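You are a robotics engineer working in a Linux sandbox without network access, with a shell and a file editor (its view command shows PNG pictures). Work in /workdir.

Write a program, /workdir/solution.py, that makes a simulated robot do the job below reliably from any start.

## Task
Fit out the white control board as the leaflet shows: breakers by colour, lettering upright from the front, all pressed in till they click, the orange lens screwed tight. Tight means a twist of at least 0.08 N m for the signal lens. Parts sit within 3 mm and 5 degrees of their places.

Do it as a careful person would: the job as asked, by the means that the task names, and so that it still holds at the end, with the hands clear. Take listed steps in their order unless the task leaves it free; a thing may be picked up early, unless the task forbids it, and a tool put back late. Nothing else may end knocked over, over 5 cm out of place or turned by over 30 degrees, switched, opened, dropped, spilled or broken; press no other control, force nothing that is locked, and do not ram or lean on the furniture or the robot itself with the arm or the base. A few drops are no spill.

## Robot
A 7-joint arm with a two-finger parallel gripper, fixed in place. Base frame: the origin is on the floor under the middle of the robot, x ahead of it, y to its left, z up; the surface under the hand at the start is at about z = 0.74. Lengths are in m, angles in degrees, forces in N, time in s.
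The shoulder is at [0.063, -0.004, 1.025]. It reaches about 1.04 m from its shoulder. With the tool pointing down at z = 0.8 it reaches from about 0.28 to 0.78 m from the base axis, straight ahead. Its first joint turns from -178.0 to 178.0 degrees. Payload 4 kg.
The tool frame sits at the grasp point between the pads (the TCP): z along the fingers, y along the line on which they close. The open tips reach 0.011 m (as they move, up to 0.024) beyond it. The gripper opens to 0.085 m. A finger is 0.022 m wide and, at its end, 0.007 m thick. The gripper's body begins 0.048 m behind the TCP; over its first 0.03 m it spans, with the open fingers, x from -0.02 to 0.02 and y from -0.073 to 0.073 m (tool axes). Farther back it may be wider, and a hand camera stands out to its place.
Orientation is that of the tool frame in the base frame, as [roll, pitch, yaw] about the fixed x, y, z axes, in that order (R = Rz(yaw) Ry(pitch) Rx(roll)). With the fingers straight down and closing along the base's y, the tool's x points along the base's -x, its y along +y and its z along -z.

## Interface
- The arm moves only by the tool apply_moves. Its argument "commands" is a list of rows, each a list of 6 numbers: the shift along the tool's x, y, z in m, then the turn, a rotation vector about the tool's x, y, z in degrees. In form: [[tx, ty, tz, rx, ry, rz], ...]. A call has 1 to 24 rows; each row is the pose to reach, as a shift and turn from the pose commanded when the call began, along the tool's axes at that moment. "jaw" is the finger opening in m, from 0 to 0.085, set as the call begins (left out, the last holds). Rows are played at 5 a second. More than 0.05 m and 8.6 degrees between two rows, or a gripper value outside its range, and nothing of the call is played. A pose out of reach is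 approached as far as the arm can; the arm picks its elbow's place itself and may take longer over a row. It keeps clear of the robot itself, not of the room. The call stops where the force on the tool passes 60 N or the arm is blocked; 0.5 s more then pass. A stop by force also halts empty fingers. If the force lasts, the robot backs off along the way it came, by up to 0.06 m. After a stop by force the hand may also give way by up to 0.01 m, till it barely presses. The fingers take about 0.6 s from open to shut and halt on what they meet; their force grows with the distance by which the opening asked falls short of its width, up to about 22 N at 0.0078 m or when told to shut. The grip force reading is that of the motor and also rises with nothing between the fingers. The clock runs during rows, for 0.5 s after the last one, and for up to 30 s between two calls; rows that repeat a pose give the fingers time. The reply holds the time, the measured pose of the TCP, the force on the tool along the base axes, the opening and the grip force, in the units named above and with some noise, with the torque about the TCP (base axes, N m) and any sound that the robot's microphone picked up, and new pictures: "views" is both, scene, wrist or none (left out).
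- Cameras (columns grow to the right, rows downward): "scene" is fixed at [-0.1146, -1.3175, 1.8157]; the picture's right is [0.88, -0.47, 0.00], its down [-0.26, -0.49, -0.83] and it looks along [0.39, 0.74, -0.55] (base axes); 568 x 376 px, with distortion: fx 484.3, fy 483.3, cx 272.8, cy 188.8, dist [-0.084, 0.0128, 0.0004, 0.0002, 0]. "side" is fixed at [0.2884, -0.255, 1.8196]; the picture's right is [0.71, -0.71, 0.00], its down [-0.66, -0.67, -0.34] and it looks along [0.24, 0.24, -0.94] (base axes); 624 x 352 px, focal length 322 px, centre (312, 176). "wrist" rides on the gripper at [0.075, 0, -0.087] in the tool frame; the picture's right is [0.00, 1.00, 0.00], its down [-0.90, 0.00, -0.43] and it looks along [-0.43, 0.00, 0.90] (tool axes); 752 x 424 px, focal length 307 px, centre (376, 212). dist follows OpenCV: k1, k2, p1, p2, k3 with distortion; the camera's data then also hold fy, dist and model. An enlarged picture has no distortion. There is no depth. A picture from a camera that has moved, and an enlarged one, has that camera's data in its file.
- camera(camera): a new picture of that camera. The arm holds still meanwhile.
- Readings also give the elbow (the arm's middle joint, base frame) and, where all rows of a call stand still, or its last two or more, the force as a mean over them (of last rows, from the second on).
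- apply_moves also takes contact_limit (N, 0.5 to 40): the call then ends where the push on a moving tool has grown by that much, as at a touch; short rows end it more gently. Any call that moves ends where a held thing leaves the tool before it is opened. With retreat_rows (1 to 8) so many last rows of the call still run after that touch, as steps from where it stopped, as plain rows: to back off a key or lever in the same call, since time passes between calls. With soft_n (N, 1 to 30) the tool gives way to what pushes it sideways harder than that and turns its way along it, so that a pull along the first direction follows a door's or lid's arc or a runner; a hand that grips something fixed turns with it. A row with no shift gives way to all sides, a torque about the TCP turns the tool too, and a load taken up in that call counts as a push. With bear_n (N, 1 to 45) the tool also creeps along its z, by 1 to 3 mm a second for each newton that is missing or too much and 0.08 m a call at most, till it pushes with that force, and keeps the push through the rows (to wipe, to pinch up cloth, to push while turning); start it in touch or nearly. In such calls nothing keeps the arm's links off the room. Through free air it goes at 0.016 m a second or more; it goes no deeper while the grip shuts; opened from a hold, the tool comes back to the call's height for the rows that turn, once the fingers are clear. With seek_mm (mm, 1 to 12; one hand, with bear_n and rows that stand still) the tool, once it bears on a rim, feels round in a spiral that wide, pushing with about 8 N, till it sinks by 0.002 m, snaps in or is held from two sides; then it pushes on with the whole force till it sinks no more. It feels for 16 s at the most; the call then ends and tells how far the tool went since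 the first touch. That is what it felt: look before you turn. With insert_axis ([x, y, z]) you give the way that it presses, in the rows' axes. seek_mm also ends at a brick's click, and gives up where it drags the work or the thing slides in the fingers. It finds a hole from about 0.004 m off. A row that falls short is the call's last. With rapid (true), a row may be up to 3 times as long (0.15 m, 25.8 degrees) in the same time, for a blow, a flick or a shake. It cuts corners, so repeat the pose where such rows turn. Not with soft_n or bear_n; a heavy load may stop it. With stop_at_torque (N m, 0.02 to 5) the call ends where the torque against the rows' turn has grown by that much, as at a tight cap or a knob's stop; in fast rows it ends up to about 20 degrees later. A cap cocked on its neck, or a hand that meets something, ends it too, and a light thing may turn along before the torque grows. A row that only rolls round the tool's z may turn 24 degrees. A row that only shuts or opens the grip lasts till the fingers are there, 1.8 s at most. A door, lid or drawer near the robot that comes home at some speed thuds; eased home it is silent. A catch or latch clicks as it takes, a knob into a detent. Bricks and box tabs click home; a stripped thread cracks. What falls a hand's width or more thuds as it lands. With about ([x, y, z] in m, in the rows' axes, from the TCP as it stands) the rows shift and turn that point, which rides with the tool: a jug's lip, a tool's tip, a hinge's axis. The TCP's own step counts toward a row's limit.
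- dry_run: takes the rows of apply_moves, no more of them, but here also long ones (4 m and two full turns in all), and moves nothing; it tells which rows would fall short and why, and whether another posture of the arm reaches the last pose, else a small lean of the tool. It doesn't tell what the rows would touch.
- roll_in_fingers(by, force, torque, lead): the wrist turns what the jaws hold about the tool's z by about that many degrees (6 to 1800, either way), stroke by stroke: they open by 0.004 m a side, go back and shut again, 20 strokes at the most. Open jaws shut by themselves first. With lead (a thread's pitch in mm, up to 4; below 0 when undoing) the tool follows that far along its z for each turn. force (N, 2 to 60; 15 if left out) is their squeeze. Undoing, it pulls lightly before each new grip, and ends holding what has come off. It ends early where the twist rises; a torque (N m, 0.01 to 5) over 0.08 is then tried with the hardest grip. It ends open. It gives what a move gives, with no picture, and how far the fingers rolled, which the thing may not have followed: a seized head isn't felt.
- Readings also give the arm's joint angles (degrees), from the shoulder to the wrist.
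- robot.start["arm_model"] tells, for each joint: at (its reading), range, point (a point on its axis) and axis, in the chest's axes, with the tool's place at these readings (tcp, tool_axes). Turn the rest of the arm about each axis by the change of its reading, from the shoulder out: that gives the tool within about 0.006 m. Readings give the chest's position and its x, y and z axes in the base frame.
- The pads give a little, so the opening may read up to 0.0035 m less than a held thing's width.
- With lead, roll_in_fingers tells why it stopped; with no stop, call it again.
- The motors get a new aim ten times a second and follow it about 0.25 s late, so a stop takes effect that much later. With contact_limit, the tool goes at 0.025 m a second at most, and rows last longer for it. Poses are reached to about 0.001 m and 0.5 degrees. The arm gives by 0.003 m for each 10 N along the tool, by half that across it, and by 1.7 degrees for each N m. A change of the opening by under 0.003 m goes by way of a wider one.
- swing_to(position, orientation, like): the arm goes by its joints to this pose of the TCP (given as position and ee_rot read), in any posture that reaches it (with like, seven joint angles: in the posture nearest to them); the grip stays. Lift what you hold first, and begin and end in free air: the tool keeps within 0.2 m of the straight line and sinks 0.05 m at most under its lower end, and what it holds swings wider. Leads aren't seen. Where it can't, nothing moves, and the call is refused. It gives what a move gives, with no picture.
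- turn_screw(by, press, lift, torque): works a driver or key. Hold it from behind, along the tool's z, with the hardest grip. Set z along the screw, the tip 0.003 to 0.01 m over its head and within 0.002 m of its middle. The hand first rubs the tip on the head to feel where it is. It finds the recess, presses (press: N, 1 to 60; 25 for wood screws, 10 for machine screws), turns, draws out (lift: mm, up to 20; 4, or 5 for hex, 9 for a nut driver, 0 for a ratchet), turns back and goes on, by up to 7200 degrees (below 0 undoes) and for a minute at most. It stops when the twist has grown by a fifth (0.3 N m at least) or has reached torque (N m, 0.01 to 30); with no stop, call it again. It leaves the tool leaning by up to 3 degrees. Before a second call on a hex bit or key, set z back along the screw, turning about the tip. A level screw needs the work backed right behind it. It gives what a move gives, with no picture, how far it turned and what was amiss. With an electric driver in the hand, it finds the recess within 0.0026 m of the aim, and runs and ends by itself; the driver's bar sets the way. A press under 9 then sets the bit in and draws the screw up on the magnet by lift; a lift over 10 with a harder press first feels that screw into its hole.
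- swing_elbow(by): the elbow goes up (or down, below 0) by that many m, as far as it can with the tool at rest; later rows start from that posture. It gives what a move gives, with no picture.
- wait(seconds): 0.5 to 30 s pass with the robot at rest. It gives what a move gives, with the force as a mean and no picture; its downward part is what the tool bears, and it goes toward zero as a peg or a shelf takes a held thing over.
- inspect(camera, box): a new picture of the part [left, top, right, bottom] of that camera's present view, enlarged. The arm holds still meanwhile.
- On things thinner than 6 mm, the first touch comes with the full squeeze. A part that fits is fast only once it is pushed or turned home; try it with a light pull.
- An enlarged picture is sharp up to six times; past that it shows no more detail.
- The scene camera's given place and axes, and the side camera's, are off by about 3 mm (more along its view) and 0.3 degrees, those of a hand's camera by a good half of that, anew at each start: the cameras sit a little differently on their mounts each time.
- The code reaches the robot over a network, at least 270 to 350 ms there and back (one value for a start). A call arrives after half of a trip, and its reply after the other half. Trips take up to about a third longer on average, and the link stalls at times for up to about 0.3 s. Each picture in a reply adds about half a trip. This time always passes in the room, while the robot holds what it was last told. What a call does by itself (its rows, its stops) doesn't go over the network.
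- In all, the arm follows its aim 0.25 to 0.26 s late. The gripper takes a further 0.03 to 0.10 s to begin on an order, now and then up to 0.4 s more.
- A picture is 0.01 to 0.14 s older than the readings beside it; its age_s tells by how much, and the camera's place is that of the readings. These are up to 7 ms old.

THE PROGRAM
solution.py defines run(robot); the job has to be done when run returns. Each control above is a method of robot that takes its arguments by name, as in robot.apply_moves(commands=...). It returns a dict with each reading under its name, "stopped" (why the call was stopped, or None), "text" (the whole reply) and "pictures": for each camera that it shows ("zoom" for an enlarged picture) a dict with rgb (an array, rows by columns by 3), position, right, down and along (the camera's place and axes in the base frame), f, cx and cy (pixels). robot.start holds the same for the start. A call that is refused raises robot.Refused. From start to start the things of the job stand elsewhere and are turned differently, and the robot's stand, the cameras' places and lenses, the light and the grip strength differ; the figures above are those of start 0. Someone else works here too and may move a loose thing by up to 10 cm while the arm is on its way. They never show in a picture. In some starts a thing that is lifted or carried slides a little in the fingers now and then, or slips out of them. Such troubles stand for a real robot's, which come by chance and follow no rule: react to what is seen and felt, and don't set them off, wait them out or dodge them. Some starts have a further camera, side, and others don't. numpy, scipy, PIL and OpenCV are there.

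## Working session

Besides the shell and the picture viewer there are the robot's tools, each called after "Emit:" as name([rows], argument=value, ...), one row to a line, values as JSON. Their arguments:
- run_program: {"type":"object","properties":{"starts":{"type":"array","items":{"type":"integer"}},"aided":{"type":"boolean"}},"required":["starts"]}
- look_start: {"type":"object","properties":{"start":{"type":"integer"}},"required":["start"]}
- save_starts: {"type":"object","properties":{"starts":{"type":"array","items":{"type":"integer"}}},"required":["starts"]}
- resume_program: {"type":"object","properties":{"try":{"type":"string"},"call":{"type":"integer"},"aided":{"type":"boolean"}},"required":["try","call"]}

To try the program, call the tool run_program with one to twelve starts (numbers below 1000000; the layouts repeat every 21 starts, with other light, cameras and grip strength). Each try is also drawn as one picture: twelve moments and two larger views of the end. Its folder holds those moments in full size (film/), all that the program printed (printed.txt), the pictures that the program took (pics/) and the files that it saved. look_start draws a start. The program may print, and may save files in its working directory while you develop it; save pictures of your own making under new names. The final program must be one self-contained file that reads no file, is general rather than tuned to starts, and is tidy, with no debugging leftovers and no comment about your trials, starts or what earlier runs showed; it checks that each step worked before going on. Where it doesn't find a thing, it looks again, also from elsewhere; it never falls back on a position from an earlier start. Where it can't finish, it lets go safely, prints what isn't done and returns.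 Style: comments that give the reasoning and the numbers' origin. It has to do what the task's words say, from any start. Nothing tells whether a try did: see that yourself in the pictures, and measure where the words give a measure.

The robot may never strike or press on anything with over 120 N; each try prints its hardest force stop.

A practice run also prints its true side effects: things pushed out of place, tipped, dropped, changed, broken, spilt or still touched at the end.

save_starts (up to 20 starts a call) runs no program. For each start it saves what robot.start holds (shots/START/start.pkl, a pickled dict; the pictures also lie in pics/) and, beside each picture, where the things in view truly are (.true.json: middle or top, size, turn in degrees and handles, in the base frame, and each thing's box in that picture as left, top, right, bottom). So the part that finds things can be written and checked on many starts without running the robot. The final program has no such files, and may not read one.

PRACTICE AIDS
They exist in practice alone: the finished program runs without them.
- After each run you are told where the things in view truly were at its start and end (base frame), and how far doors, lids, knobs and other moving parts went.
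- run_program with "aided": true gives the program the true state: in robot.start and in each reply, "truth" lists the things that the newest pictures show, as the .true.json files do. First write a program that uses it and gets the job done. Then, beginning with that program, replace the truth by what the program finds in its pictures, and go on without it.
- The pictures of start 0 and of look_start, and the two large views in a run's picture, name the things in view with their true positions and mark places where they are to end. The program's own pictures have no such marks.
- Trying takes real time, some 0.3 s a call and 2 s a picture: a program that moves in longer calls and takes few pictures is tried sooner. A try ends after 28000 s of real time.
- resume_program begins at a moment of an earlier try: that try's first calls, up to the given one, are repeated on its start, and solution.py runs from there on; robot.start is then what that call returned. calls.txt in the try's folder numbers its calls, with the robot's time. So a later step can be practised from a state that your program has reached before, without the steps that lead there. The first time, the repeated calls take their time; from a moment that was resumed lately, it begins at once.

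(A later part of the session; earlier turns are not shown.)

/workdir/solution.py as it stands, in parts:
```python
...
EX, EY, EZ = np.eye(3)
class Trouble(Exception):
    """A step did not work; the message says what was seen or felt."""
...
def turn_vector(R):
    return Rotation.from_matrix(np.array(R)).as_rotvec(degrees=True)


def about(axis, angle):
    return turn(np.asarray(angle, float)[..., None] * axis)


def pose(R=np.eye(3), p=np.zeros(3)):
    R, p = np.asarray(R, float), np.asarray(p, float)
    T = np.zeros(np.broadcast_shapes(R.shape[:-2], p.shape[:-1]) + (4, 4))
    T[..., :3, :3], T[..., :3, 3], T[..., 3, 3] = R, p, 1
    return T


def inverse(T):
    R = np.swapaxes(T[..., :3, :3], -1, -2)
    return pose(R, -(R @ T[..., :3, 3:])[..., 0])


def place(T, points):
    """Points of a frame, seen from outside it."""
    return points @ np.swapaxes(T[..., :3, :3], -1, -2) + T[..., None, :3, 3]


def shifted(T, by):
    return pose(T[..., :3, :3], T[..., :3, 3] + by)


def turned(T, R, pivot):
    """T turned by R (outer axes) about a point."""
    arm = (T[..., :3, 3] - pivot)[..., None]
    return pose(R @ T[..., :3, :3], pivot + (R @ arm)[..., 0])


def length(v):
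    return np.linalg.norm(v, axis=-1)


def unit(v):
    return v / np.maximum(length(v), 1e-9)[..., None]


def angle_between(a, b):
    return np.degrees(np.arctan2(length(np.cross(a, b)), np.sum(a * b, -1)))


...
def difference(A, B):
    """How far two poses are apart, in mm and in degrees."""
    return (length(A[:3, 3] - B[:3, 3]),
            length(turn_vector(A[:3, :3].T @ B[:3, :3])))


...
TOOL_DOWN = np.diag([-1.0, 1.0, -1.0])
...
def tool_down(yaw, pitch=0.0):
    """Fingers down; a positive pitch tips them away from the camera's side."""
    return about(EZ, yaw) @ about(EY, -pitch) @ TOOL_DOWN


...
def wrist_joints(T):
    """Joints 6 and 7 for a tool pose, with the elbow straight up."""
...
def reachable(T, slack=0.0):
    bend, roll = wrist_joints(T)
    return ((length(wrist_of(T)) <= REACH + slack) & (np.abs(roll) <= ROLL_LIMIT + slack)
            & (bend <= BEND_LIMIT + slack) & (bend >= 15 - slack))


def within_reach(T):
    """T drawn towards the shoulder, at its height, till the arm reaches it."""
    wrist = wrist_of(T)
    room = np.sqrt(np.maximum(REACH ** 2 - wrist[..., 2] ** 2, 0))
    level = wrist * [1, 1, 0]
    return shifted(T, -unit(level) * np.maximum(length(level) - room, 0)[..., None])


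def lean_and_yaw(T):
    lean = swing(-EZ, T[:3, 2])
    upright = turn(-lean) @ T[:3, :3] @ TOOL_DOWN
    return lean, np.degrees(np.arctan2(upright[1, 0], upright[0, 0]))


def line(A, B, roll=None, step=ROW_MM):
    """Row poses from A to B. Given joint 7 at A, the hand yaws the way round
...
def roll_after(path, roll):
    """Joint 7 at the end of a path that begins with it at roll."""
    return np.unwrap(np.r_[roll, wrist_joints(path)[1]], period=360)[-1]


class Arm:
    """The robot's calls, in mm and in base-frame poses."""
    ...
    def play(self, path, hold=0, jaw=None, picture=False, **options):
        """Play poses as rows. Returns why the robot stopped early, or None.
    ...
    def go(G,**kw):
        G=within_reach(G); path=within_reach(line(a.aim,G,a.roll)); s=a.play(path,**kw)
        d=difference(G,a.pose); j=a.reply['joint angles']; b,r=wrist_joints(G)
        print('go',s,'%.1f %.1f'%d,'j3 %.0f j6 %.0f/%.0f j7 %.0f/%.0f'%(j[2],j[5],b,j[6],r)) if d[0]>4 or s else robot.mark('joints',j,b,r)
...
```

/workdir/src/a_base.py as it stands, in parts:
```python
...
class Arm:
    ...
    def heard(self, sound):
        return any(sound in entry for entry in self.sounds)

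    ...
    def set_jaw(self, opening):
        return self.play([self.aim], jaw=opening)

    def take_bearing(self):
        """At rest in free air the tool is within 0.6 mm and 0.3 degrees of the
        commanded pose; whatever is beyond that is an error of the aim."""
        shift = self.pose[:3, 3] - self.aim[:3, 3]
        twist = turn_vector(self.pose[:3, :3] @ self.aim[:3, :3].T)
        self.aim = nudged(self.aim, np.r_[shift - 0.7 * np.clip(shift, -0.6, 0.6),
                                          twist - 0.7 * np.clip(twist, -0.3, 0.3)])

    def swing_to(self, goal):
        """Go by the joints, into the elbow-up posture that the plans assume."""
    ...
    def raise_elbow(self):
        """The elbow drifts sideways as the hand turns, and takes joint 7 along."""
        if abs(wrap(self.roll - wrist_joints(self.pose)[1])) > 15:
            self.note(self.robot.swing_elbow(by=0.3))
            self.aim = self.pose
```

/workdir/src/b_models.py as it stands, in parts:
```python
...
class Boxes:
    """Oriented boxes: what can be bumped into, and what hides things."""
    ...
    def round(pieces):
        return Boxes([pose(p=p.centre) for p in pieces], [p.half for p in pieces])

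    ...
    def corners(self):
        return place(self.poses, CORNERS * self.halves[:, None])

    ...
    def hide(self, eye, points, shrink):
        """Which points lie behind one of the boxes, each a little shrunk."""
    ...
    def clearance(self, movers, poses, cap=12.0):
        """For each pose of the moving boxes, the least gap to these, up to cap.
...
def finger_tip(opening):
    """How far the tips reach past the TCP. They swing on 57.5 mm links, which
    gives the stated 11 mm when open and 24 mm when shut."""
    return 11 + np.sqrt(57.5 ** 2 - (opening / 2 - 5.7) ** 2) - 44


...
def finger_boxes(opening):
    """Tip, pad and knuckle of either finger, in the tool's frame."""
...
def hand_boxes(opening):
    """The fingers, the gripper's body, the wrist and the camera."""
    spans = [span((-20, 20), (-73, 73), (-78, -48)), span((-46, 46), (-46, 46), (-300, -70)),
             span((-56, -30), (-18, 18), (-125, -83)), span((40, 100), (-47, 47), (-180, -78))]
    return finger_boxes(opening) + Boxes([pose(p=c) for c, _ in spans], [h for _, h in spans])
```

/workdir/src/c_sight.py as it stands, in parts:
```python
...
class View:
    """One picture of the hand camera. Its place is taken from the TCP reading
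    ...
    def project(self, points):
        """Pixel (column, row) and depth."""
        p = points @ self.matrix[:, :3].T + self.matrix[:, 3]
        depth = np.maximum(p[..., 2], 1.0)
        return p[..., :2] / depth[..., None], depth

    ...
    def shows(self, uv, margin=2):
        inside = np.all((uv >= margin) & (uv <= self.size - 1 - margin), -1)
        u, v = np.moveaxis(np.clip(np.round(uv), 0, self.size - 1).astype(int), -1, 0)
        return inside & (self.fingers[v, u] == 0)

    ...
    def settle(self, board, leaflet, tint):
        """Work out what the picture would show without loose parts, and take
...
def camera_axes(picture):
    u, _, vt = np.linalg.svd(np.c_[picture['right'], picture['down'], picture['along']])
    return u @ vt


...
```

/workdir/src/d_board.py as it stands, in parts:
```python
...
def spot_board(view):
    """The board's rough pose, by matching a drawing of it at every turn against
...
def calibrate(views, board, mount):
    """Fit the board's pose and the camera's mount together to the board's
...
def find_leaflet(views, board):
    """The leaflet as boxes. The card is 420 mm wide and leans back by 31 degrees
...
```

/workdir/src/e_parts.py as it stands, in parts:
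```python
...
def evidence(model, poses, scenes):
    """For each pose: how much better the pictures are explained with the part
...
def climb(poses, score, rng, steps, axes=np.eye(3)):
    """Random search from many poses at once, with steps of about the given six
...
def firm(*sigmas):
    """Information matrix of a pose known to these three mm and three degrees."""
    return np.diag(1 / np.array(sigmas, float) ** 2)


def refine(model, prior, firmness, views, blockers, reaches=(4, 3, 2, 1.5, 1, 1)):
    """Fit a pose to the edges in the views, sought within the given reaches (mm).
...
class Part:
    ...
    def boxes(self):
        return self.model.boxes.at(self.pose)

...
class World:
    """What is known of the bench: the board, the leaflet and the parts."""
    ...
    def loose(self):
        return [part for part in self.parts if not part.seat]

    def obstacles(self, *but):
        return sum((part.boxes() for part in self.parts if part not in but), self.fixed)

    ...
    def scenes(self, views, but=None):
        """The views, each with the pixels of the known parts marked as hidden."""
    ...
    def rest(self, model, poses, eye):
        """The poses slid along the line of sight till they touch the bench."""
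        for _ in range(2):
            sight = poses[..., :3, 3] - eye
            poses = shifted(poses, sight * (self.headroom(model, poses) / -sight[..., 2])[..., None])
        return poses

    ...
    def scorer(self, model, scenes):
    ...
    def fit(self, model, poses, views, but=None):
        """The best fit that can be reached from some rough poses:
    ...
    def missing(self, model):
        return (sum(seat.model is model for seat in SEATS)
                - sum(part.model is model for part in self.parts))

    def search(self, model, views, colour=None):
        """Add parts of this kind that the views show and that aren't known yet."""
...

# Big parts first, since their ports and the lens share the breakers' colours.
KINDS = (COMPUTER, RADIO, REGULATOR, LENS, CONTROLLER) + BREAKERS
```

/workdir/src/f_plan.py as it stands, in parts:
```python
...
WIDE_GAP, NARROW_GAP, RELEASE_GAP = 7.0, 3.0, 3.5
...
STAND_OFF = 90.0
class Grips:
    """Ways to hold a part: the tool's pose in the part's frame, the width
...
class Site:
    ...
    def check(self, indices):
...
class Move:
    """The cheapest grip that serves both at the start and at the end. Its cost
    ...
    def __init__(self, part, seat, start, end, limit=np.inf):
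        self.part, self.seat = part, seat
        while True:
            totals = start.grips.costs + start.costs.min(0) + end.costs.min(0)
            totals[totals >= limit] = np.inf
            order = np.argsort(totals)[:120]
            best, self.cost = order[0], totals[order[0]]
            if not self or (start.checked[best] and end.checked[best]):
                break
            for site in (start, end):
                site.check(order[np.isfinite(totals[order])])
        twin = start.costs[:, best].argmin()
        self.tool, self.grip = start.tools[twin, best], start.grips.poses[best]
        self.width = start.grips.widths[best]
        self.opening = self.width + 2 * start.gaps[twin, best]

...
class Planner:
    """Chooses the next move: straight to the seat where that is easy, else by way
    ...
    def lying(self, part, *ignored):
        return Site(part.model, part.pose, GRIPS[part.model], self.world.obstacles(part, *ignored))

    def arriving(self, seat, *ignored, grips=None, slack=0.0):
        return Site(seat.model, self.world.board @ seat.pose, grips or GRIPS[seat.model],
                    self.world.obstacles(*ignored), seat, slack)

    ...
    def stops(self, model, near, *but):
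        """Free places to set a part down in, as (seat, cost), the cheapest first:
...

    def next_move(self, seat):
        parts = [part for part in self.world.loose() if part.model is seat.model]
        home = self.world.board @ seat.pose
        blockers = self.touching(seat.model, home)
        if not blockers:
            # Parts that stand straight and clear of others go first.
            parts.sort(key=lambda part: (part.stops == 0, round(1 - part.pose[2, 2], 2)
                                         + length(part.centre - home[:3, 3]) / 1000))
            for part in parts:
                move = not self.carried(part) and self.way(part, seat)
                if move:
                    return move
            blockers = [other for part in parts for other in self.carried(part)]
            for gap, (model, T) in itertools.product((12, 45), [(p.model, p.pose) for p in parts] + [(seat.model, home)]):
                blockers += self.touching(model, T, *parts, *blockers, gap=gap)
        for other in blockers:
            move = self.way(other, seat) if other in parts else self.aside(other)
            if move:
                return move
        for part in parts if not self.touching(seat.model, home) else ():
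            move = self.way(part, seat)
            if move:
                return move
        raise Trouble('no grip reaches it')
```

```bash
cd /workdir && python3 - <<'E'
p='src/e_parts.py'; s=open(p).read()
s=s.replace('''# Big parts first,''','''    def agreement(self, part, T, view):
        """How well one view bears out a part in a pose: the evidence for it and
        the share of its outline that is on an edge. None if too little shows."""
        blockers = self.obstacles(part).near(T[:3, 3], 90)
        points = place(T, part.model.spots[part.model.normals @ T[2, :3] > 0.3])
        if np.mean(view.shows(view.project(points)[0]) & ~blockers.hide(view.eye, points, 0.5)) < 0.5:
            return None
        _, share = refine(part.model, T, firm(0.7, 0.7, 0.7, 1, 1, 1), [view], blockers, (1.5, 1))
        return self.scorer(part.model, self.scenes([view], part))(T[None])[0], share

    def refit(self, part, view):
        """Fit a part again with a new view. The earlier views help with the depth,
        unless the new one contradicts them. False if it isn't there."""
        best = -np.inf
        for views, credit in (([view] + part.views[:2], 0.3), ([view], 0.0))[not part.views:]:
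            result = self.fit(part.model, part.pose[None], views, part)
            marks = result and self.agreement(part, result[1].pose, view)
            if marks and marks[0] > 0 and marks[1] > 0.35 and marks[0] + 2 * marks[1] + credit > best:
                best, found = marks[0] + 2 * marks[1] + credit, result[1]
                if marks[1] > 0.7:
                    break
        if np.isfinite(best):
            part.pose, part.views = found.pose, found.views
        return np.isfinite(best)

    def review(self, view, but=None):
        """Follow up loose parts that are no longer where they were seen."""
        for part in self.loose():
            marks = part is not but and length(part.centre - view.eye) < 450 \\
                and self.agreement(part, part.pose, view)
            if marks and (marks[0] < 0.3 or marks[1] < 0.25) and not self.refit(part, view) and marks[0] < 0.3:
                self.parts.remove(part)

    def search_all(self, views):
        for model in KINDS:
            self.search(model, views)


# Big parts first,''').replace("                return\n\n\n    def agreement","                return\n\n    def agreement")
open(p,'w').write(s)
E
cat > src/g_hand.py <<'E'


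# ------------------------------------------------------------- the handling

# The held part is measured with its foot this far above the rim.
HOVER = 14.0
# The lens takes two turns of 3 mm from where it first sits on its thread.
# It is tightened to nearly twice the 0.08 N m asked: readings are noisy by 0.02.
THREAD_LEAD, THREAD_DEPTH, TIGHT = 3.0, 7.0, 0.15


class Hand:
    """Moves of the hand that know about the bench and about the part held."""

    def __init__(self, arm, world, mount, tint):
        self.arm, self.world, self.mount, self.tint = arm, world, mount, tint
        self.planner = Planner(world)
        self.part = self.grip = self.width = None

    def view(self):
        """The picture that came with the last move."""
        arm = self.arm
        view = View(arm.reply['pictures']['wrist'], arm.pose, arm.opening, self.mount)
        view.settle(self.world.board, self.world.leaflet, self.tint)
        return view

    def held(self):
        """Where the part in the fingers is."""
        return self.arm.pose @ inverse(self.grip)

    def height(self, seat):
        """How far the lowest point of the part held is above its place in the seat."""
        return place(self.held(), self.part.model.cloud)[:, 2].min() - self.world.board[2, 3] - seat.foot

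    def check_hold(self):
        """The pads give up to 3.5 mm; a part caught askew holds them further apart."""
        if self.part and not -4.5 < self.arm.opening - self.width < 2.5:
            raise Trouble('the fingers are %.0f mm apart, not %.0f' % (self.arm.opening, self.width))

    # Through the air

    def route(self, goal, opening):
        """Rows that go up, across above the tallest thing, and down; the way
        across is drawn up and back as far as the leaflet demands."""
        arm, world = self.arm, self.world
        load = hand_boxes(max(opening, arm.opening))
        if self.part:
            load += self.part.model.boxes.at(inverse(self.grip))
        level = max([part.boxes().corners()[..., 2].max() for part in world.parts] + [world.board[2, 3] + 30])
        things = world.leaflet + Boxes(pose(p=(level - 50) * EZ), (2000, 2000, 50))
        ends = [within_reach(shifted(T, max(level + 14 - load.at(T).corners()[..., 2].min(), 0) * EZ))
                for T in (arm.aim, goal)]
        wanted = things.clearance(load, np.array(ends), 20).min() - 2
        best = (2.0, None)
        for up, back in sorted(itertools.product((0, 30, 80, 160, 280), (0, 50, 110, 200)), key=sum):
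            vias = [within_reach(shifted(T, (-min(back, max(T[0, 3] - 400, 0)), 0, up))) for T in ends]
            stations, path = [ends[0]] + vias * bool(up or back) + [ends[1]], []
            for A, B in zip(stations, stations[1:]):
                path += list(within_reach(line(A, B, roll_after(np.array([A] + path[:0]), arm.roll))))
            path = np.array(path)
            halfway = pose(path[:, :3, :3], (path + np.r_[ends[0][None], path[:-1]])[:, :3, 3] / 2)
            room = things.clearance(load, np.r_[path, halfway], 20).min()
            if room > best[0] and reachable(path, 8).all():
                best = (room, path)
                if room >= wanted:
                    break
        if best[1] is None:
            raise Trouble('no free way for the hand')
        # Rows cut corners, so the hand pauses where it turns from or to a plumb line.
        rise = list(line(arm.aim, ends[0])) + [ends[0]] if difference(arm.aim, ends[0])[0] > 1 else []
        fall = [ends[1]] + list(line(ends[1], goal)) if difference(ends[1], goal)[0] > 1 else []
        return rise + list(best[1]) + fall

    def travel(self, goal, jaw=None, picture=False):
        arm = self.arm
        goal = within_reach(goal)
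        stopped = arm.play(self.route(goal, jaw or 0), hold=2, jaw=jaw, picture=picture)
        if stopped:
            raise Trouble(stopped)
        self.check_hold()
        if difference(arm.pose, goal)[0] > 8:
            raise Trouble('the hand did not get there')
        arm.take_bearing()

    def look_from(self, goal):
        self.travel(goal, jaw=85, picture=True)
        return self.view()

    def let_go(self):
        """Open a little, make sure of that, and only then rise."""
        arm = self.arm
        opening = min(max(arm.opening, self.width or 0) + 2 * RELEASE_GAP, 85)
        for _ in range(3):
            arm.set_jaw(opening)
            if arm.opening > opening - 2.5:
                break
        self.part = None

    def rise(self, by=45.0):
        self.arm.move(within_reach(shifted(self.arm.aim, by * EZ)))

    # Picking

    def pick(self, move):
        """From the stand-off down to the part, feeling the way, and shut the fingers."""
        arm = self.arm
        near = move.tool @ pose(p=-40 * EZ)
        stopped = arm.play(np.r_[line(arm.aim, within_reach(near), step=5), line(near, move.tool, step=4)][-99:],
                           hold=1, jaw=move.opening, contact_limit=6)
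        if stopped and difference(arm.pose, move.tool)[0] > 2.5:
            short = difference(arm.pose, move.tool)[0]
            arm.move(within_reach(arm.aim @ pose(p=-25 * EZ)))
            raise Trouble('the fingers met something %.0f mm short of the grip' % short)
        # 8 mm short of the width is the full squeeze.
        arm.set_jaw(move.width - 12)
        # The pads centre the part, so only a miss along them stays in the grip.
        miss = (inverse(move.tool) @ arm.pose)[:3, 3] * [1, 0, 1]
        self.part, self.grip, self.width = move.part, move.grip @ pose(p=miss), move.width
        self.world.parts.remove(move.part)
        self.check_hold()

    def measure_hold(self):
        """Fit the held part to the last picture. The pads fix three of its six
        freedoms; the rest are as at the pick, unless it has clearly slid."""
        arm, model, view = self.arm, self.part.model, self.view()
        fingers = finger_boxes(arm.opening).at(arm.pose)
        labels = np.where(view.fingers > 0, np.uint8(COLOUR['black']), view.scenery)
        view.fingers[:] = 0
        area = model.weights.sum() / 4

        def score(poses):
            return evidence(model, poses, [(view, labels)])[0] / area

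        axes = np.kron(np.eye(2), arm.pose[:3, :3])
        expected = self.held()
        kept, share = refine(model, expected, axes @ firm(0.5, 0.3, 0.5, 0.7, 1.2, 0.7) @ axes.T,
                             [view], fingers, (2, 1.5, 1, 0.7, 0.7))
        starts = [expected]
        if share < 0.6:
            starts.append(climb(expected[None], score, self.world.rng, np.array([5, 0, 5, 0, 15, 0]),
                                arm.pose[:3, :3])[0])
        slid, slid_share = max((refine(model, T, axes @ firm(5, 0.5, 5, 1.2, 10, 1.2) @ axes.T,
                                       [view], fingers, (4, 3, 2, 1.5, 1, 0.7, 0.7)) for T in starts),
                               key=lambda result: result[1])
        self.dbg = (kept, share, slid, slid_share, expected)
        shift, tip = difference(slid, expected)
        if slid_share > share + 0.08 or (slid_share > share - 0.03 and (shift > 1.8 or tip > 4)):
            kept, share = slid, slid_share
        if share < 0.3:
            raise Trouble('the picture does not show it in the fingers')
        self.grip = inverse(kept) @ arm.pose

    # Placing

    def home(self, seat):
        """The tool's pose that puts the part, as it is held, into the seat."""
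        if seat.kind == 'socket':
            stroke = self.stroke(self.grip, seat.foot + THREAD_DEPTH)
            if not len(stroke):
                raise Trouble('it is held so that it cannot be turned')
            return shifted(stroke[0], -THREAD_DEPTH * EZ)
        site = self.planner.arriving(seat, grips=Grips(self.grip, self.width, 0), slack=1.5)
        site.check([0])
        costs = site.costs[:, 0] + [difference(T, self.arm.aim)[1] / 200 for T in site.tools[:, 0]]
        if np.isinf(costs.min()):
            raise Trouble('it is held so that the hand would be in the way')
        return site.tools[costs.argmin(), 0]

    def bring(self, seat):
        """Hover over the seat with the hold freshly measured; returns home."""
        home = self.home(seat)
        for _ in range(3):
            self.travel(shifted(home, (seat.rim - seat.foot + HOVER) * EZ), picture=True)
            self.measure_hold()
            before, home = home, self.home(seat)
            shift, twist = difference(before, home)
            if shift < 6 and twist < 8:
                return home
        raise Trouble('it keeps moving in the fingers')

    def push(self, path, limit):
        """Go along the path till the push has grown to limit. True at a touch."""
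        stopped = self.arm.play(path, contact_limit=limit)
        if stopped and 'force' not in stopped:
            raise Trouble(stopped)
        self.check_hold()
        return bool(stopped)

    def lower(self, seat, home, limit):
        """Line up just over the rim, then sink slowly: a stop comes 0.25 s late,
        which at 2 mm a row is 2.5 mm, or some 5 N more."""
        over = shifted(home, (seat.rim - seat.foot + 4) * EZ)
        return self.push(np.r_[line(self.arm.aim, over, step=4), over[None],
                               line(over, shifted(home, -7 * EZ), step=2)], limit)

    def bear_down(self, limit):
        self.push(line(self.arm.aim, shifted(self.arm.aim, -14 * EZ), step=1.5), limit)

    def feel_in(self, force):
        """Let the robot feel round for the opening, pressing plumb."""
        arm = self.arm
        arm.play([arm.aim], hold=2, bear_n=force, seek_mm=3, insert_axis=(-arm.aim[2, :3]).tolist())
        arm.aim = arm.pose
        self.check_hold()

    def insert(self, seat):
        """Put the part into a frame, slot or holder. True if it clicked; False if
        it is in but didn't. Parts click at 4 to 5 N; a rim takes 15 N before the
        part tips in the fingers."""
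        arm = self.arm
        for attempt in range(4):
            home = self.bring(seat)
            arm.sounds.clear()
            self.lower(seat, home, 4 if seat.kind == 'holder' else 8)
            if not arm.heard('snap') and self.height(seat) > 3 and attempt:
                self.feel_in(10)
            inside = self.height(seat) < 3
            if inside and not arm.heard('snap') and seat.kind != 'holder':
                self.bear_down(14)
            if inside or arm.heard('snap'):
                return arm.heard('snap')
            print('  it stopped %.1f mm short; lifting it to measure again' % self.height(seat))
        raise Trouble('it does not go in')

    def set_down(self, seat, home):
        if not self.lower(seat, home, 3):
            self.bear_down(3)

    def press(self, part):
        """Press on the middle of a part with the shut fingertips till it clicks."""
        arm, model = self.arm, part.model
        top = place(part.pose, model.top * EZ[None])[0]
        outward = np.cross(-EZ, unit(top * [1, 1, 0]))
        heading = np.degrees(np.arctan2(part.pose[1, 0], part.pose[0, 0]))
        tools = np.array([pose(about(outward, lean) @ tool_down(heading + yaw), top) @ pose(p=-finger_tip(0) * EZ)
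                          for lean in range(0, 31, 3) for yaw in (0, 180, 90, 270)])
        good = (reachable(shifted(tools, 15 * EZ)) & reachable(shifted(tools, -10 * EZ))
                & (self.world.obstacles(part).clearance(hand_boxes(0), shifted(tools, -2 * EZ)) > 1))
        if not good.any():
            raise Trouble('the fingertips cannot get at it')
        tool = tools[good.argmax()]
        self.travel(shifted(tool, 22 * EZ), jaw=0)
        arm.sounds.clear()
        self.push(line(arm.aim, shifted(tool, -16 * EZ), step=2), 18)
        proud = (arm.pose[:3, 3] + finger_tip(0) * arm.pose[:3, 2])[2] - 11 * abs(arm.pose[2, 0]) - top[2]
        self.rise(30)
        return arm.heard('snap'), proud

    # Screwing

    def stroke(self, grip, foot):
        """The longest run of tool poses, 8 degrees apart and clockwise from above,
        that the hand can go through round the socket with that grip on the lens."""
        world = self.world
        lens = world.board @ pose(about(EZ, -np.arange(0, 360, 8.0)), (*SOCKET, foot - LENS.foot))
        tools = lens @ grip
        room = world.obstacles().clearance(hand_boxes(2 * (LENS.half[0] + RELEASE_GAP)), shifted(tools, -2 * EZ))
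        good = (room > 1) & reachable(tools) & reachable(shifted(tools, 10 * EZ), 3)
        runs = [list(run) for ok, run in itertools.groupby(range(2 * len(good)), lambda i: good[i % len(good)]) if ok]
        return tools[np.array(max(runs, key=len, default=[]), int)[:len(good)] % len(good)]

    def regrip(self, foot):
        """Let go of the lens, wind the wrist back and grip it again, as upright as
        the arm's reach allows a stroke of 80 degrees."""
        arm, part = self.arm, self.part
        grips = [pose(about(EY, pitch) @ TOOL_DOWN, (0, 0, LENS.foot + 6.5 + 11 * np.sin(np.radians(abs(pitch)))))
                 @ pose(p=-finger_tip(self.width) * EZ) for size in range(0, 33, 4) for pitch in (size, -size)]
        grip = next((grip for grip in grips if len(self.stroke(grip, foot)) > 10), None)
        if grip is None:
            raise Trouble('the hand has no room to turn it')
        stroke = self.stroke(grip, foot)
        self.let_go()
        if difference(grip, pose(about(EZ, lean_and_yaw(grip)[1] - lean_and_yaw(self.grip)[1])) @ self.grip)[1] < 5:
            # Leaning as before, the open fingers go back round the lens.
            here = np.argmin([difference(T, arm.aim)[1] for T in stroke])
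            stopped = arm.play([T for A, B in zip([arm.aim, *stroke[here:0:-1]], stroke[here::-1])
                                for T in line(A, B)], hold=1)
        else:
            self.travel(shifted(stroke[0], 40 * EZ))
            stopped = arm.move(stroke[0], step=4, contact_limit=6)
        if stopped:
            raise Trouble(stopped)
        arm.set_jaw(self.width - 12)
        self.part, self.grip = part, grip
        self.check_hold()

    def twist(self):
        """The torque with which the lens resists being screwed on, about its axis."""
        arm = self.arm
        lever = (arm.pose[:3, 3] - place(self.world.board, np.array([[*SOCKET, 0]]))[0]) / 1000
        return arm.reply['moment'][2] + np.cross(lever, arm.force)[2]

    def screw(self, seat):
        """Set the lens on its socket and turn it stroke by stroke till it is tight."""
        arm = self.arm
        axis = (self.world.board @ seat.pose)[:3, 3]
        for attempt in range(4):
            self.lower(seat, self.bring(seat), 3)
            if self.height(seat) < THREAD_DEPTH + 2.5:
                break
            print('  the lens stopped %.1f mm high; lifting it to measure again' % self.height(seat))
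        else:
            raise Trouble('it does not go over the socket')
        total = 0.0
        while total < 1500:
            foot = seat.foot + self.height(seat)
            stroke = self.stroke(self.grip, foot)
            here = np.argmin([difference(T, arm.aim)[1] for T in stroke]) if len(stroke) else 0
            angles = 8.0 * np.arange(1, len(stroke) - here)
            if len(angles):
                # A millimetre of the arm's give keeps a light push on the thread.
                sink = np.outer(1.0 + THREAD_LEAD * angles / 360, EZ)
                path = shifted(turned(pose(arm.aim[:3, :3], np.r_[arm.aim[:2, 3], arm.pose[2, 3]]),
                                      about(EZ, -angles), axis), -sink)
                stopped = arm.play(path, stop_at_torque=TIGHT)
                self.check_hold()
                total += angles[np.argmin([difference(T, arm.pose)[1] for T in path])]
                print('  turned', total, 'height %.1f' % self.height(seat), 'twist %.2f' % self.twist(), arm.force, stopped)
                if stopped:
                    if self.tighten(axis):
                        return
                    continue
            self.regrip(seat.foot + self.height(seat))
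        raise Trouble('it does not come tight')

    def tighten(self, axis):
        """Turn on by single degrees. True once the twist holds at rest."""
        arm = self.arm
        for _ in range(8):
            arm.play([turned(arm.aim, about(EZ, -1.5), axis)], hold=2)
            self.check_hold()
            print('    twist %.3f' % self.twist(), arm.reply['moment'], arm.force, arm.sounds)
            if self.twist() > TIGHT:
                return True
        return False
E
cat > src/h_job.py <<'E'


# ------------------------------------------------------------------ the job

# Where the camera sits in the tool's frame, as stated.
CAMERA = np.array([75.0, 0.0, -87.0])
# Camera places in the board's frame, with the hand's yaw and pitch. Together they
# cover the table, and the hand's half turn among them calibrates the mount.
SURVEY = [((28, 320, 360), -90, -20), ((28, 80, 340), -90, -15), ((-12, 0, 330), -180, -12),
          ((28, -80, 340), -270, -15), ((28, -320, 360), -270, -20)]
CLOSER = [((x, y, 250), -180, -15) for x, ys in ((-150, (-400, -150, 150, 400)), (100, (400, 200, -200, -400)))
          for y in ys]


def lookout(eye, yaw, pitch):
    """The tool's pose that puts the camera at eye; a pitch of -25 looks plumb."""
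    R = tool_down(yaw, pitch)
    return within_reach(pose(R, eye - R @ CAMERA))


class Job:
    def __init__(self, robot):
        self.robot, self.arm = robot, Arm(robot)
        self.hand = self.world = None

    def find_board(self):
        """From high up, then from five nearer places: the board, the mount, the parts."""
        arm = self.arm
        picture = self.robot.start['pictures']['wrist']
        mount = pose(p=camera_axes(picture).T @ (1000 * np.array(picture['position']) - arm.pose[:3, 3]))

        def view():
            return View(arm.reply['pictures']['wrist'], arm.pose, arm.opening, mount)

        # The leaflet, the tallest thing on the table, ends at z = 1010.
        arm.move(within_reach(shifted(arm.aim, max(1130 - arm.aim[2, 3], 0) * EZ)), jaw=85)
        for x, y in ((620, 0), (560, 250), (560, -250), (480, 0)):
            arm.swing_to(lookout(np.array([x, y, 1270]), -180, -25))
            arm.play([arm.aim], hold=1, picture=True)
            views = [view()]
            match, board = spot_board(views[0])
            if match > 0.55:
                break
        else:
            raise Trouble('the board is not in sight')
        tint = views[0].settle(board, Boxes(), None)
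        for spot, yaw, pitch in SURVEY:
            goal = lookout(place(board, np.array([spot]))[0], yaw, pitch)
            if arm.play(within_reach(line(arm.aim, goal, arm.roll)), hold=2, picture=True):
                raise Trouble(arm.stopped)
            arm.take_bearing()
            views.append(view())
            views[-1].settle(board, Boxes(), tint)
        board, mount, share = calibrate(views, board, mount)
        if share < 0.25:
            raise Trouble("the board's edges are not where they should be")
        leaflet = find_leaflet(views, board)
        for each in views:
            each.settle(board, leaflet, tint)
        self.world = World(board, leaflet)
        self.hand = Hand(arm, self.world, mount, tint)
        self.world.search_all(views)

    def look_round(self, model, near=None):
        """Look till no part of this kind is missing: where one was lost, then over
        the whole table, then closer."""
        world, views = self.world, []
        spots = [(place(world.board, np.array([spot]))[0], yaw, pitch) for spot, yaw, pitch in SURVEY + CLOSER]
        if near is not None:
            heading = np.degrees(np.arctan2(near[1], near[0])) - 180
            spots[:0] = [(np.r_[near[:2] + shift, world.board[2, 3] + 300], heading + yaw, -20)
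                         for shift, yaw in (((-20, 0), 0), ((-40, -70), 50), ((-40, 70), -50))]
        for spot in spots:
            try:
                views.append(self.hand.look_from(lookout(*spot)))
            except Trouble as trouble:
                print('  no look from there:', trouble)
                continue
            world.review(views[-1])
            # Two views settle a pose much better than one.
            if len(views) > 1:
                world.search_all(views[-3:])
                for colour in {model.key, model.pieces[0].colour} - {model.key}:
                    world.search(model, views[-3:], colour)
                if not world.missing(model):
                    return

    def approach(self, seat):
        """Plan a move and look at its part from the stand-off, till the two agree."""
        hand, world = self.hand, self.world
        move = hand.planner.next_move(seat)
        for _ in range(5):
            part, planned = move.part, move.tool
            self.last_seen = part.centre
            view = hand.look_from(planned @ pose(p=-STAND_OFF * EZ))
            world.review(view, part)
            if not world.refit(part, view):
                world.parts.remove(part)
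                raise Trouble('the %s is not where it was' % part.model.name)
            world.search_all([view])
            # Among equally good grips, stay with the one that the hand is over.
            again = hand.planner.adjust(move)
            if again and difference(again.tool, planned)[0] < 20 and difference(again.tool, planned)[1] < 16:
                return again
            move = hand.planner.next_move(seat)
        raise Trouble('the plan does not settle')

    def deliver(self, seat):
        """Put the part held into a seat and let go."""
        hand, part = self.hand, self.hand.part
        self.last_seen = None
        clicked = True
        if seat.kind == 'bench':
            hand.set_down(seat, hand.bring(seat))
        elif seat.kind == 'socket':
            hand.screw(seat)
        else:
            clicked = hand.insert(seat) or seat.kind == 'holder'
        hand.let_go()
        part.pose, part.views, part.stops = self.world.board @ seat.pose, [], part.stops + 1
        self.world.parts.append(part)
        hand.rise()
        if not clicked or self.arm.heard('pop'):
            clicked, proud = hand.press(part)
            print('  pressed', clicked, proud)
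            if not clicked:
                raise Trouble('it did not click')
        if seat in SEATS:
            part.seat = seat

    def recover(self):
        """After trouble: empty the hand safely and bring it clear."""
        arm, hand = self.arm, self.hand
        if hand.part:
            self.last_seen = hand.held()[:3, 3]
        if hand.part and arm.opening > hand.width - 4.5:
            if hand.put_back():
                return
        hand.let_go()
        hand.rise(60)

    def fill(self, seat):
        """Work at one seat till it is done or eight tries have failed."""
        world, self.last_seen = self.world, None
        for _ in range(10):
            if any(part.seat is seat for part in world.parts):
                return True
            try:
                if world.missing(seat.model) and (self.last_seen is not None or not any(
                        part.model is seat.model for part in world.loose())):
                    self.look_round(seat.model, self.last_seen)
                    self.last_seen = None
                if not any(part.model is seat.model for part in world.loose()):
                    print('  no %s is to be seen' % seat.model.name)
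                    return False
                self.arm.raise_elbow()
                move = self.approach(seat)
                print('%s%s' % (move.seat, '' if move.seat is seat else ', on the way'))
                self.hand.pick(move)
                self.deliver(move.seat)
            except (Trouble, self.robot.Refused) as trouble:
                print('  trouble:', trouble)
                self.recover()
        return any(part.seat is seat for part in world.parts)

    def work(self):
        self.find_board()
        undone = [seat for seat in SEATS if not self.fill(seat)]
        self.hand.look_from(lookout(place(self.world.board, np.array([SURVEY[2][0]]))[0], *SURVEY[2][1:]))
        return undone


def run(robot):
    job = Job(robot)
    try:
        undone = job.work()
    except (Trouble, robot.Refused) as trouble:
        print('Stopped:', trouble)
        undone = [seat for seat in SEATS if not job.world or all(part.seat is not seat for part in job.world.parts)]
    for seat in undone:
        print('Not done:', seat)
    if not undone:
        print('All %d parts are in.' % len(SEATS))
E
python3 - <<'E'
p='/workdir/src/f_plan.py'; s=open(p).read()
s=s.replace('''    def next_move(self, seat):''','''    def adjust(self, move):
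        """The same move with the newest poses, by the best grip near the one
        planned. It fails if that has become much worse."""
        part = move.part
        start = self.lying(part)
        finite = np.isfinite(start.costs)
        away = inverse(move.tool) @ start.tools[finite]
        turn_away = np.degrees(np.arccos(np.clip((np.trace(away[:, :3, :3], axis1=1, axis2=2) - 1) / 2, -1, 1)))
        start.costs[finite] += np.where((length(away[:, :3, 3]) < 20) & (turn_away < 16), 0, np.inf)
        return Move(part, move.seat, start, self.arriving(move.seat, part), move.own_cost + 3)

    def next_move(self, seat):''')
s=s.replace("        twin = start.costs[:, best].argmin()\n","        self.own_cost = self.cost\n        twin = start.costs[:, best].argmin()\n")
open(p,'w').write(s)
p='/workdir/src/h_job.py'; s=open(p).read()
s=s.replace('''            # Among equally good grips, stay with the one that the hand is over.
            again = hand.planner.adjust(move)
            if again and difference(again.tool, planned)[0] < 20 and difference(again.tool, planned)[1] < 16:
                return again
''','''            again = hand.planner.adjust(move)
            if again:
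                return again
''')
open(p,'w').write(s)
p='/workdir/src/g_hand.py'; s=open(p).read()
s=s.replace("line(A, B, roll_after(np.array([A] + path[:0]), arm.roll))","line(A, B, wrist_joints(A)[1])")
s=s.replace("line(near, move.tool, step=4)][-99:],","line(near, move.tool, step=4)],")
s=s.replace('''    def press(self, part):''','''    def put_back(self):
        """Set the part held down in a free place, as it is held. False if none serves."""
        arm, part = self.arm, self.part
        grips = Grips(self.grip, self.width, 0)
        best = (np.inf, None)
        for stop, cost in self.planner.stops(part.model, self.held()[:3, 3]):
            if stop.kind == 'bench' and cost < best[0]:
                site = self.planner.arriving(stop, grips=grips, slack=1.5)
                site.check([0])
                best = min(best, (cost + site.costs.min(), stop), key=lambda entry: entry[0])
        if best[1] is None:
            return False
        try:
            home = self.home(best[1])
            self.travel(shifted(home, 25 * EZ))
            self.set_down(best[1], home)
        except Trouble as trouble:
            print('  trouble:', trouble)
            return False
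        self.let_go()
        part.pose, part.views = self.world.board @ best[1].pose, []
        self.world.parts.append(part)
        self.rise()
        return True

    def press(self, part):''')
open(p,'w').write(s)
E
cat > dev/rec.py <<'E'


# ---- dev only
import pickle as _pk, time as _time
np.set_printoptions(precision=1, suppress=True, linewidth=200)
class _Rec:
    def __init__(s, robot):
        s._r = robot; s.Refused = robot.Refused; s._n = 0; s._f = open('log.pkl', 'wb'); s.truth = None; s.t = 0
        s.start = s._keep('start', {}, robot.start)
    def _keep(s, name, kw, r):
        q = dict(r); s.t = r.get('time', s.t)
        if r.get('pictures'):
            q['pictures'] = {k: dict(v, rgb=cv2.imencode('.png', v['rgb'])[1].tobytes()) for k, v in r['pictures'].items() if k in ('wrist', 'zoom')}
        _pk.dump((name, kw, q), s._f); s._f.flush(); s._n += 1
        if r.get('truth'): s.truth = r['truth']
        return {k: v for k, v in r.items() if k != 'truth'}
    def mark(s, *a):
        _pk.dump(('mark', a, {}), s._f); s._f.flush()
    def __getattr__(s, name):
        f = getattr(s._r, name)
        return lambda **kw: s._keep(name, kw, f(**kw))
_R = [None]; _log = open('dev.txt', 'w'); _print = print
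def _say(*a):
    _print('[%d %.0f]' % (_R[0]._n - 1, _R[0].t), *a, file=_log, flush=True)
def print(*a):
    _say(*a)
    if str(a[0]).startswith(('  trouble', 'Stopped', 'Not done', 'All', '  it ', '  no', '  the')): _print(*a)
def _wrap(cls, name, after):
    f = getattr(cls, name)
    def g(self, *a, **k):
        r = f(self, *a, **k); after(self, r, *a, **k); return r
    setattr(cls, name, g)
def _rel(A, B, T):
    return np.r_[T[:3, :3].T @ (B[:3, 3] - A[:3, 3]), T[:3, :3].T @ turn_vector(B[:3, :3] @ A[:3, :3].T)]
def _hold(h, r):
    k, ks, s, ss, e = h.dbg; T = h.arm.pose
    _say('    hold kept %.2f' % ks, _rel(e, k, T), 'slid %.2f' % ss, _rel(e, s, T), 'used', 'kept' if np.allclose(h.held(), k) else 'SLID', 'open %.1f' % h.arm.opening)
    _R[0].mark('hold', KINDS.index(h.part.model), h.held(), e, h.mount, h.world.board, h.tint)
_wrap(Hand, 'measure_hold', _hold)
def _low(h, r, seat=None, home=None, *a):
    if h.part:
        S = h.world.board @ seat.pose if isinstance(seat, Seat) else h._S
        h._S = S
        _say('    at', (h.held()[:3, 3] - S[:3, 3]), 'tilt %.1f' % angle_between(h.held()[:3, 2], S[:3, 2]), 'F', h.arm.force, 'M', h.arm.reply['moment'], h.arm.sounds, (h.arm.stopped or '')[:40], 'lean %.0f' % angle_between(h.arm.pose[:3, 2], -EZ))
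for _n in ('lower', 'bear_down', 'feel_in'): _wrap(Hand, _n, _low)
_refit = World.refit
def _refit2(w, part, view):
    before = part.pose; r = _refit(w, part, view)
    _say('    refit', part.model.name, r, _rel(before, part.pose, np.eye(4)), len(part.views), np.round(w.last, 2).tolist(), 'at', part.centre - w.board[:3, 3], 'tilt %.0f' % angle_between(part.pose[:3, 2], EZ))
    return r
World.refit = _refit2
_search = World.search
def _search2(w, model, views, colour=None):
    n = len(w.parts); _search(w, model, views, colour)
    for p in w.parts[n:]: _say('    found', model.name, p.centre - w.board[:3, 3], 'tilt %.0f' % angle_between(p.pose[:3, 2], EZ), len(p.views))
World.search = _search2
_wrap(Hand, 'pick', lambda h, r, m: _say('    picked cost %.1f w %.0f/%.0f lean %.0f open %.1f' % (m.own_cost, m.width, m.opening, angle_between(m.tool[:3, 2], -EZ), h.arm.opening), 'miss', _rel(m.tool, h.arm.pose, m.tool), 'F', h.arm.force, 'j', np.round(h.arm.reply['joint angles'])))
_run = run
def run(robot):
    t = _time.time(); c = _time.process_time()
    r = _R[0] = _Rec(robot)
    try: _run(r)
    finally: _print('calls', r._n, 'sim %.0f real %.0f cpu %.0f' % (r.t, _time.time() - t, _time.process_time() - c))
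E
cat > dev/build.sh <<'E'
cd /workdir; cat src/[a-z]_*.py dev/rec.py > solution.py; python3 -c "import ast;ast.parse(open('solution.py').read())" && wc -l solution.py
E
bash dev/build.sh; python3 -m pyflakes solution.py 2>&1 | head
```

```text
2081 solution.py
python3.13: No module named pyflakes
```

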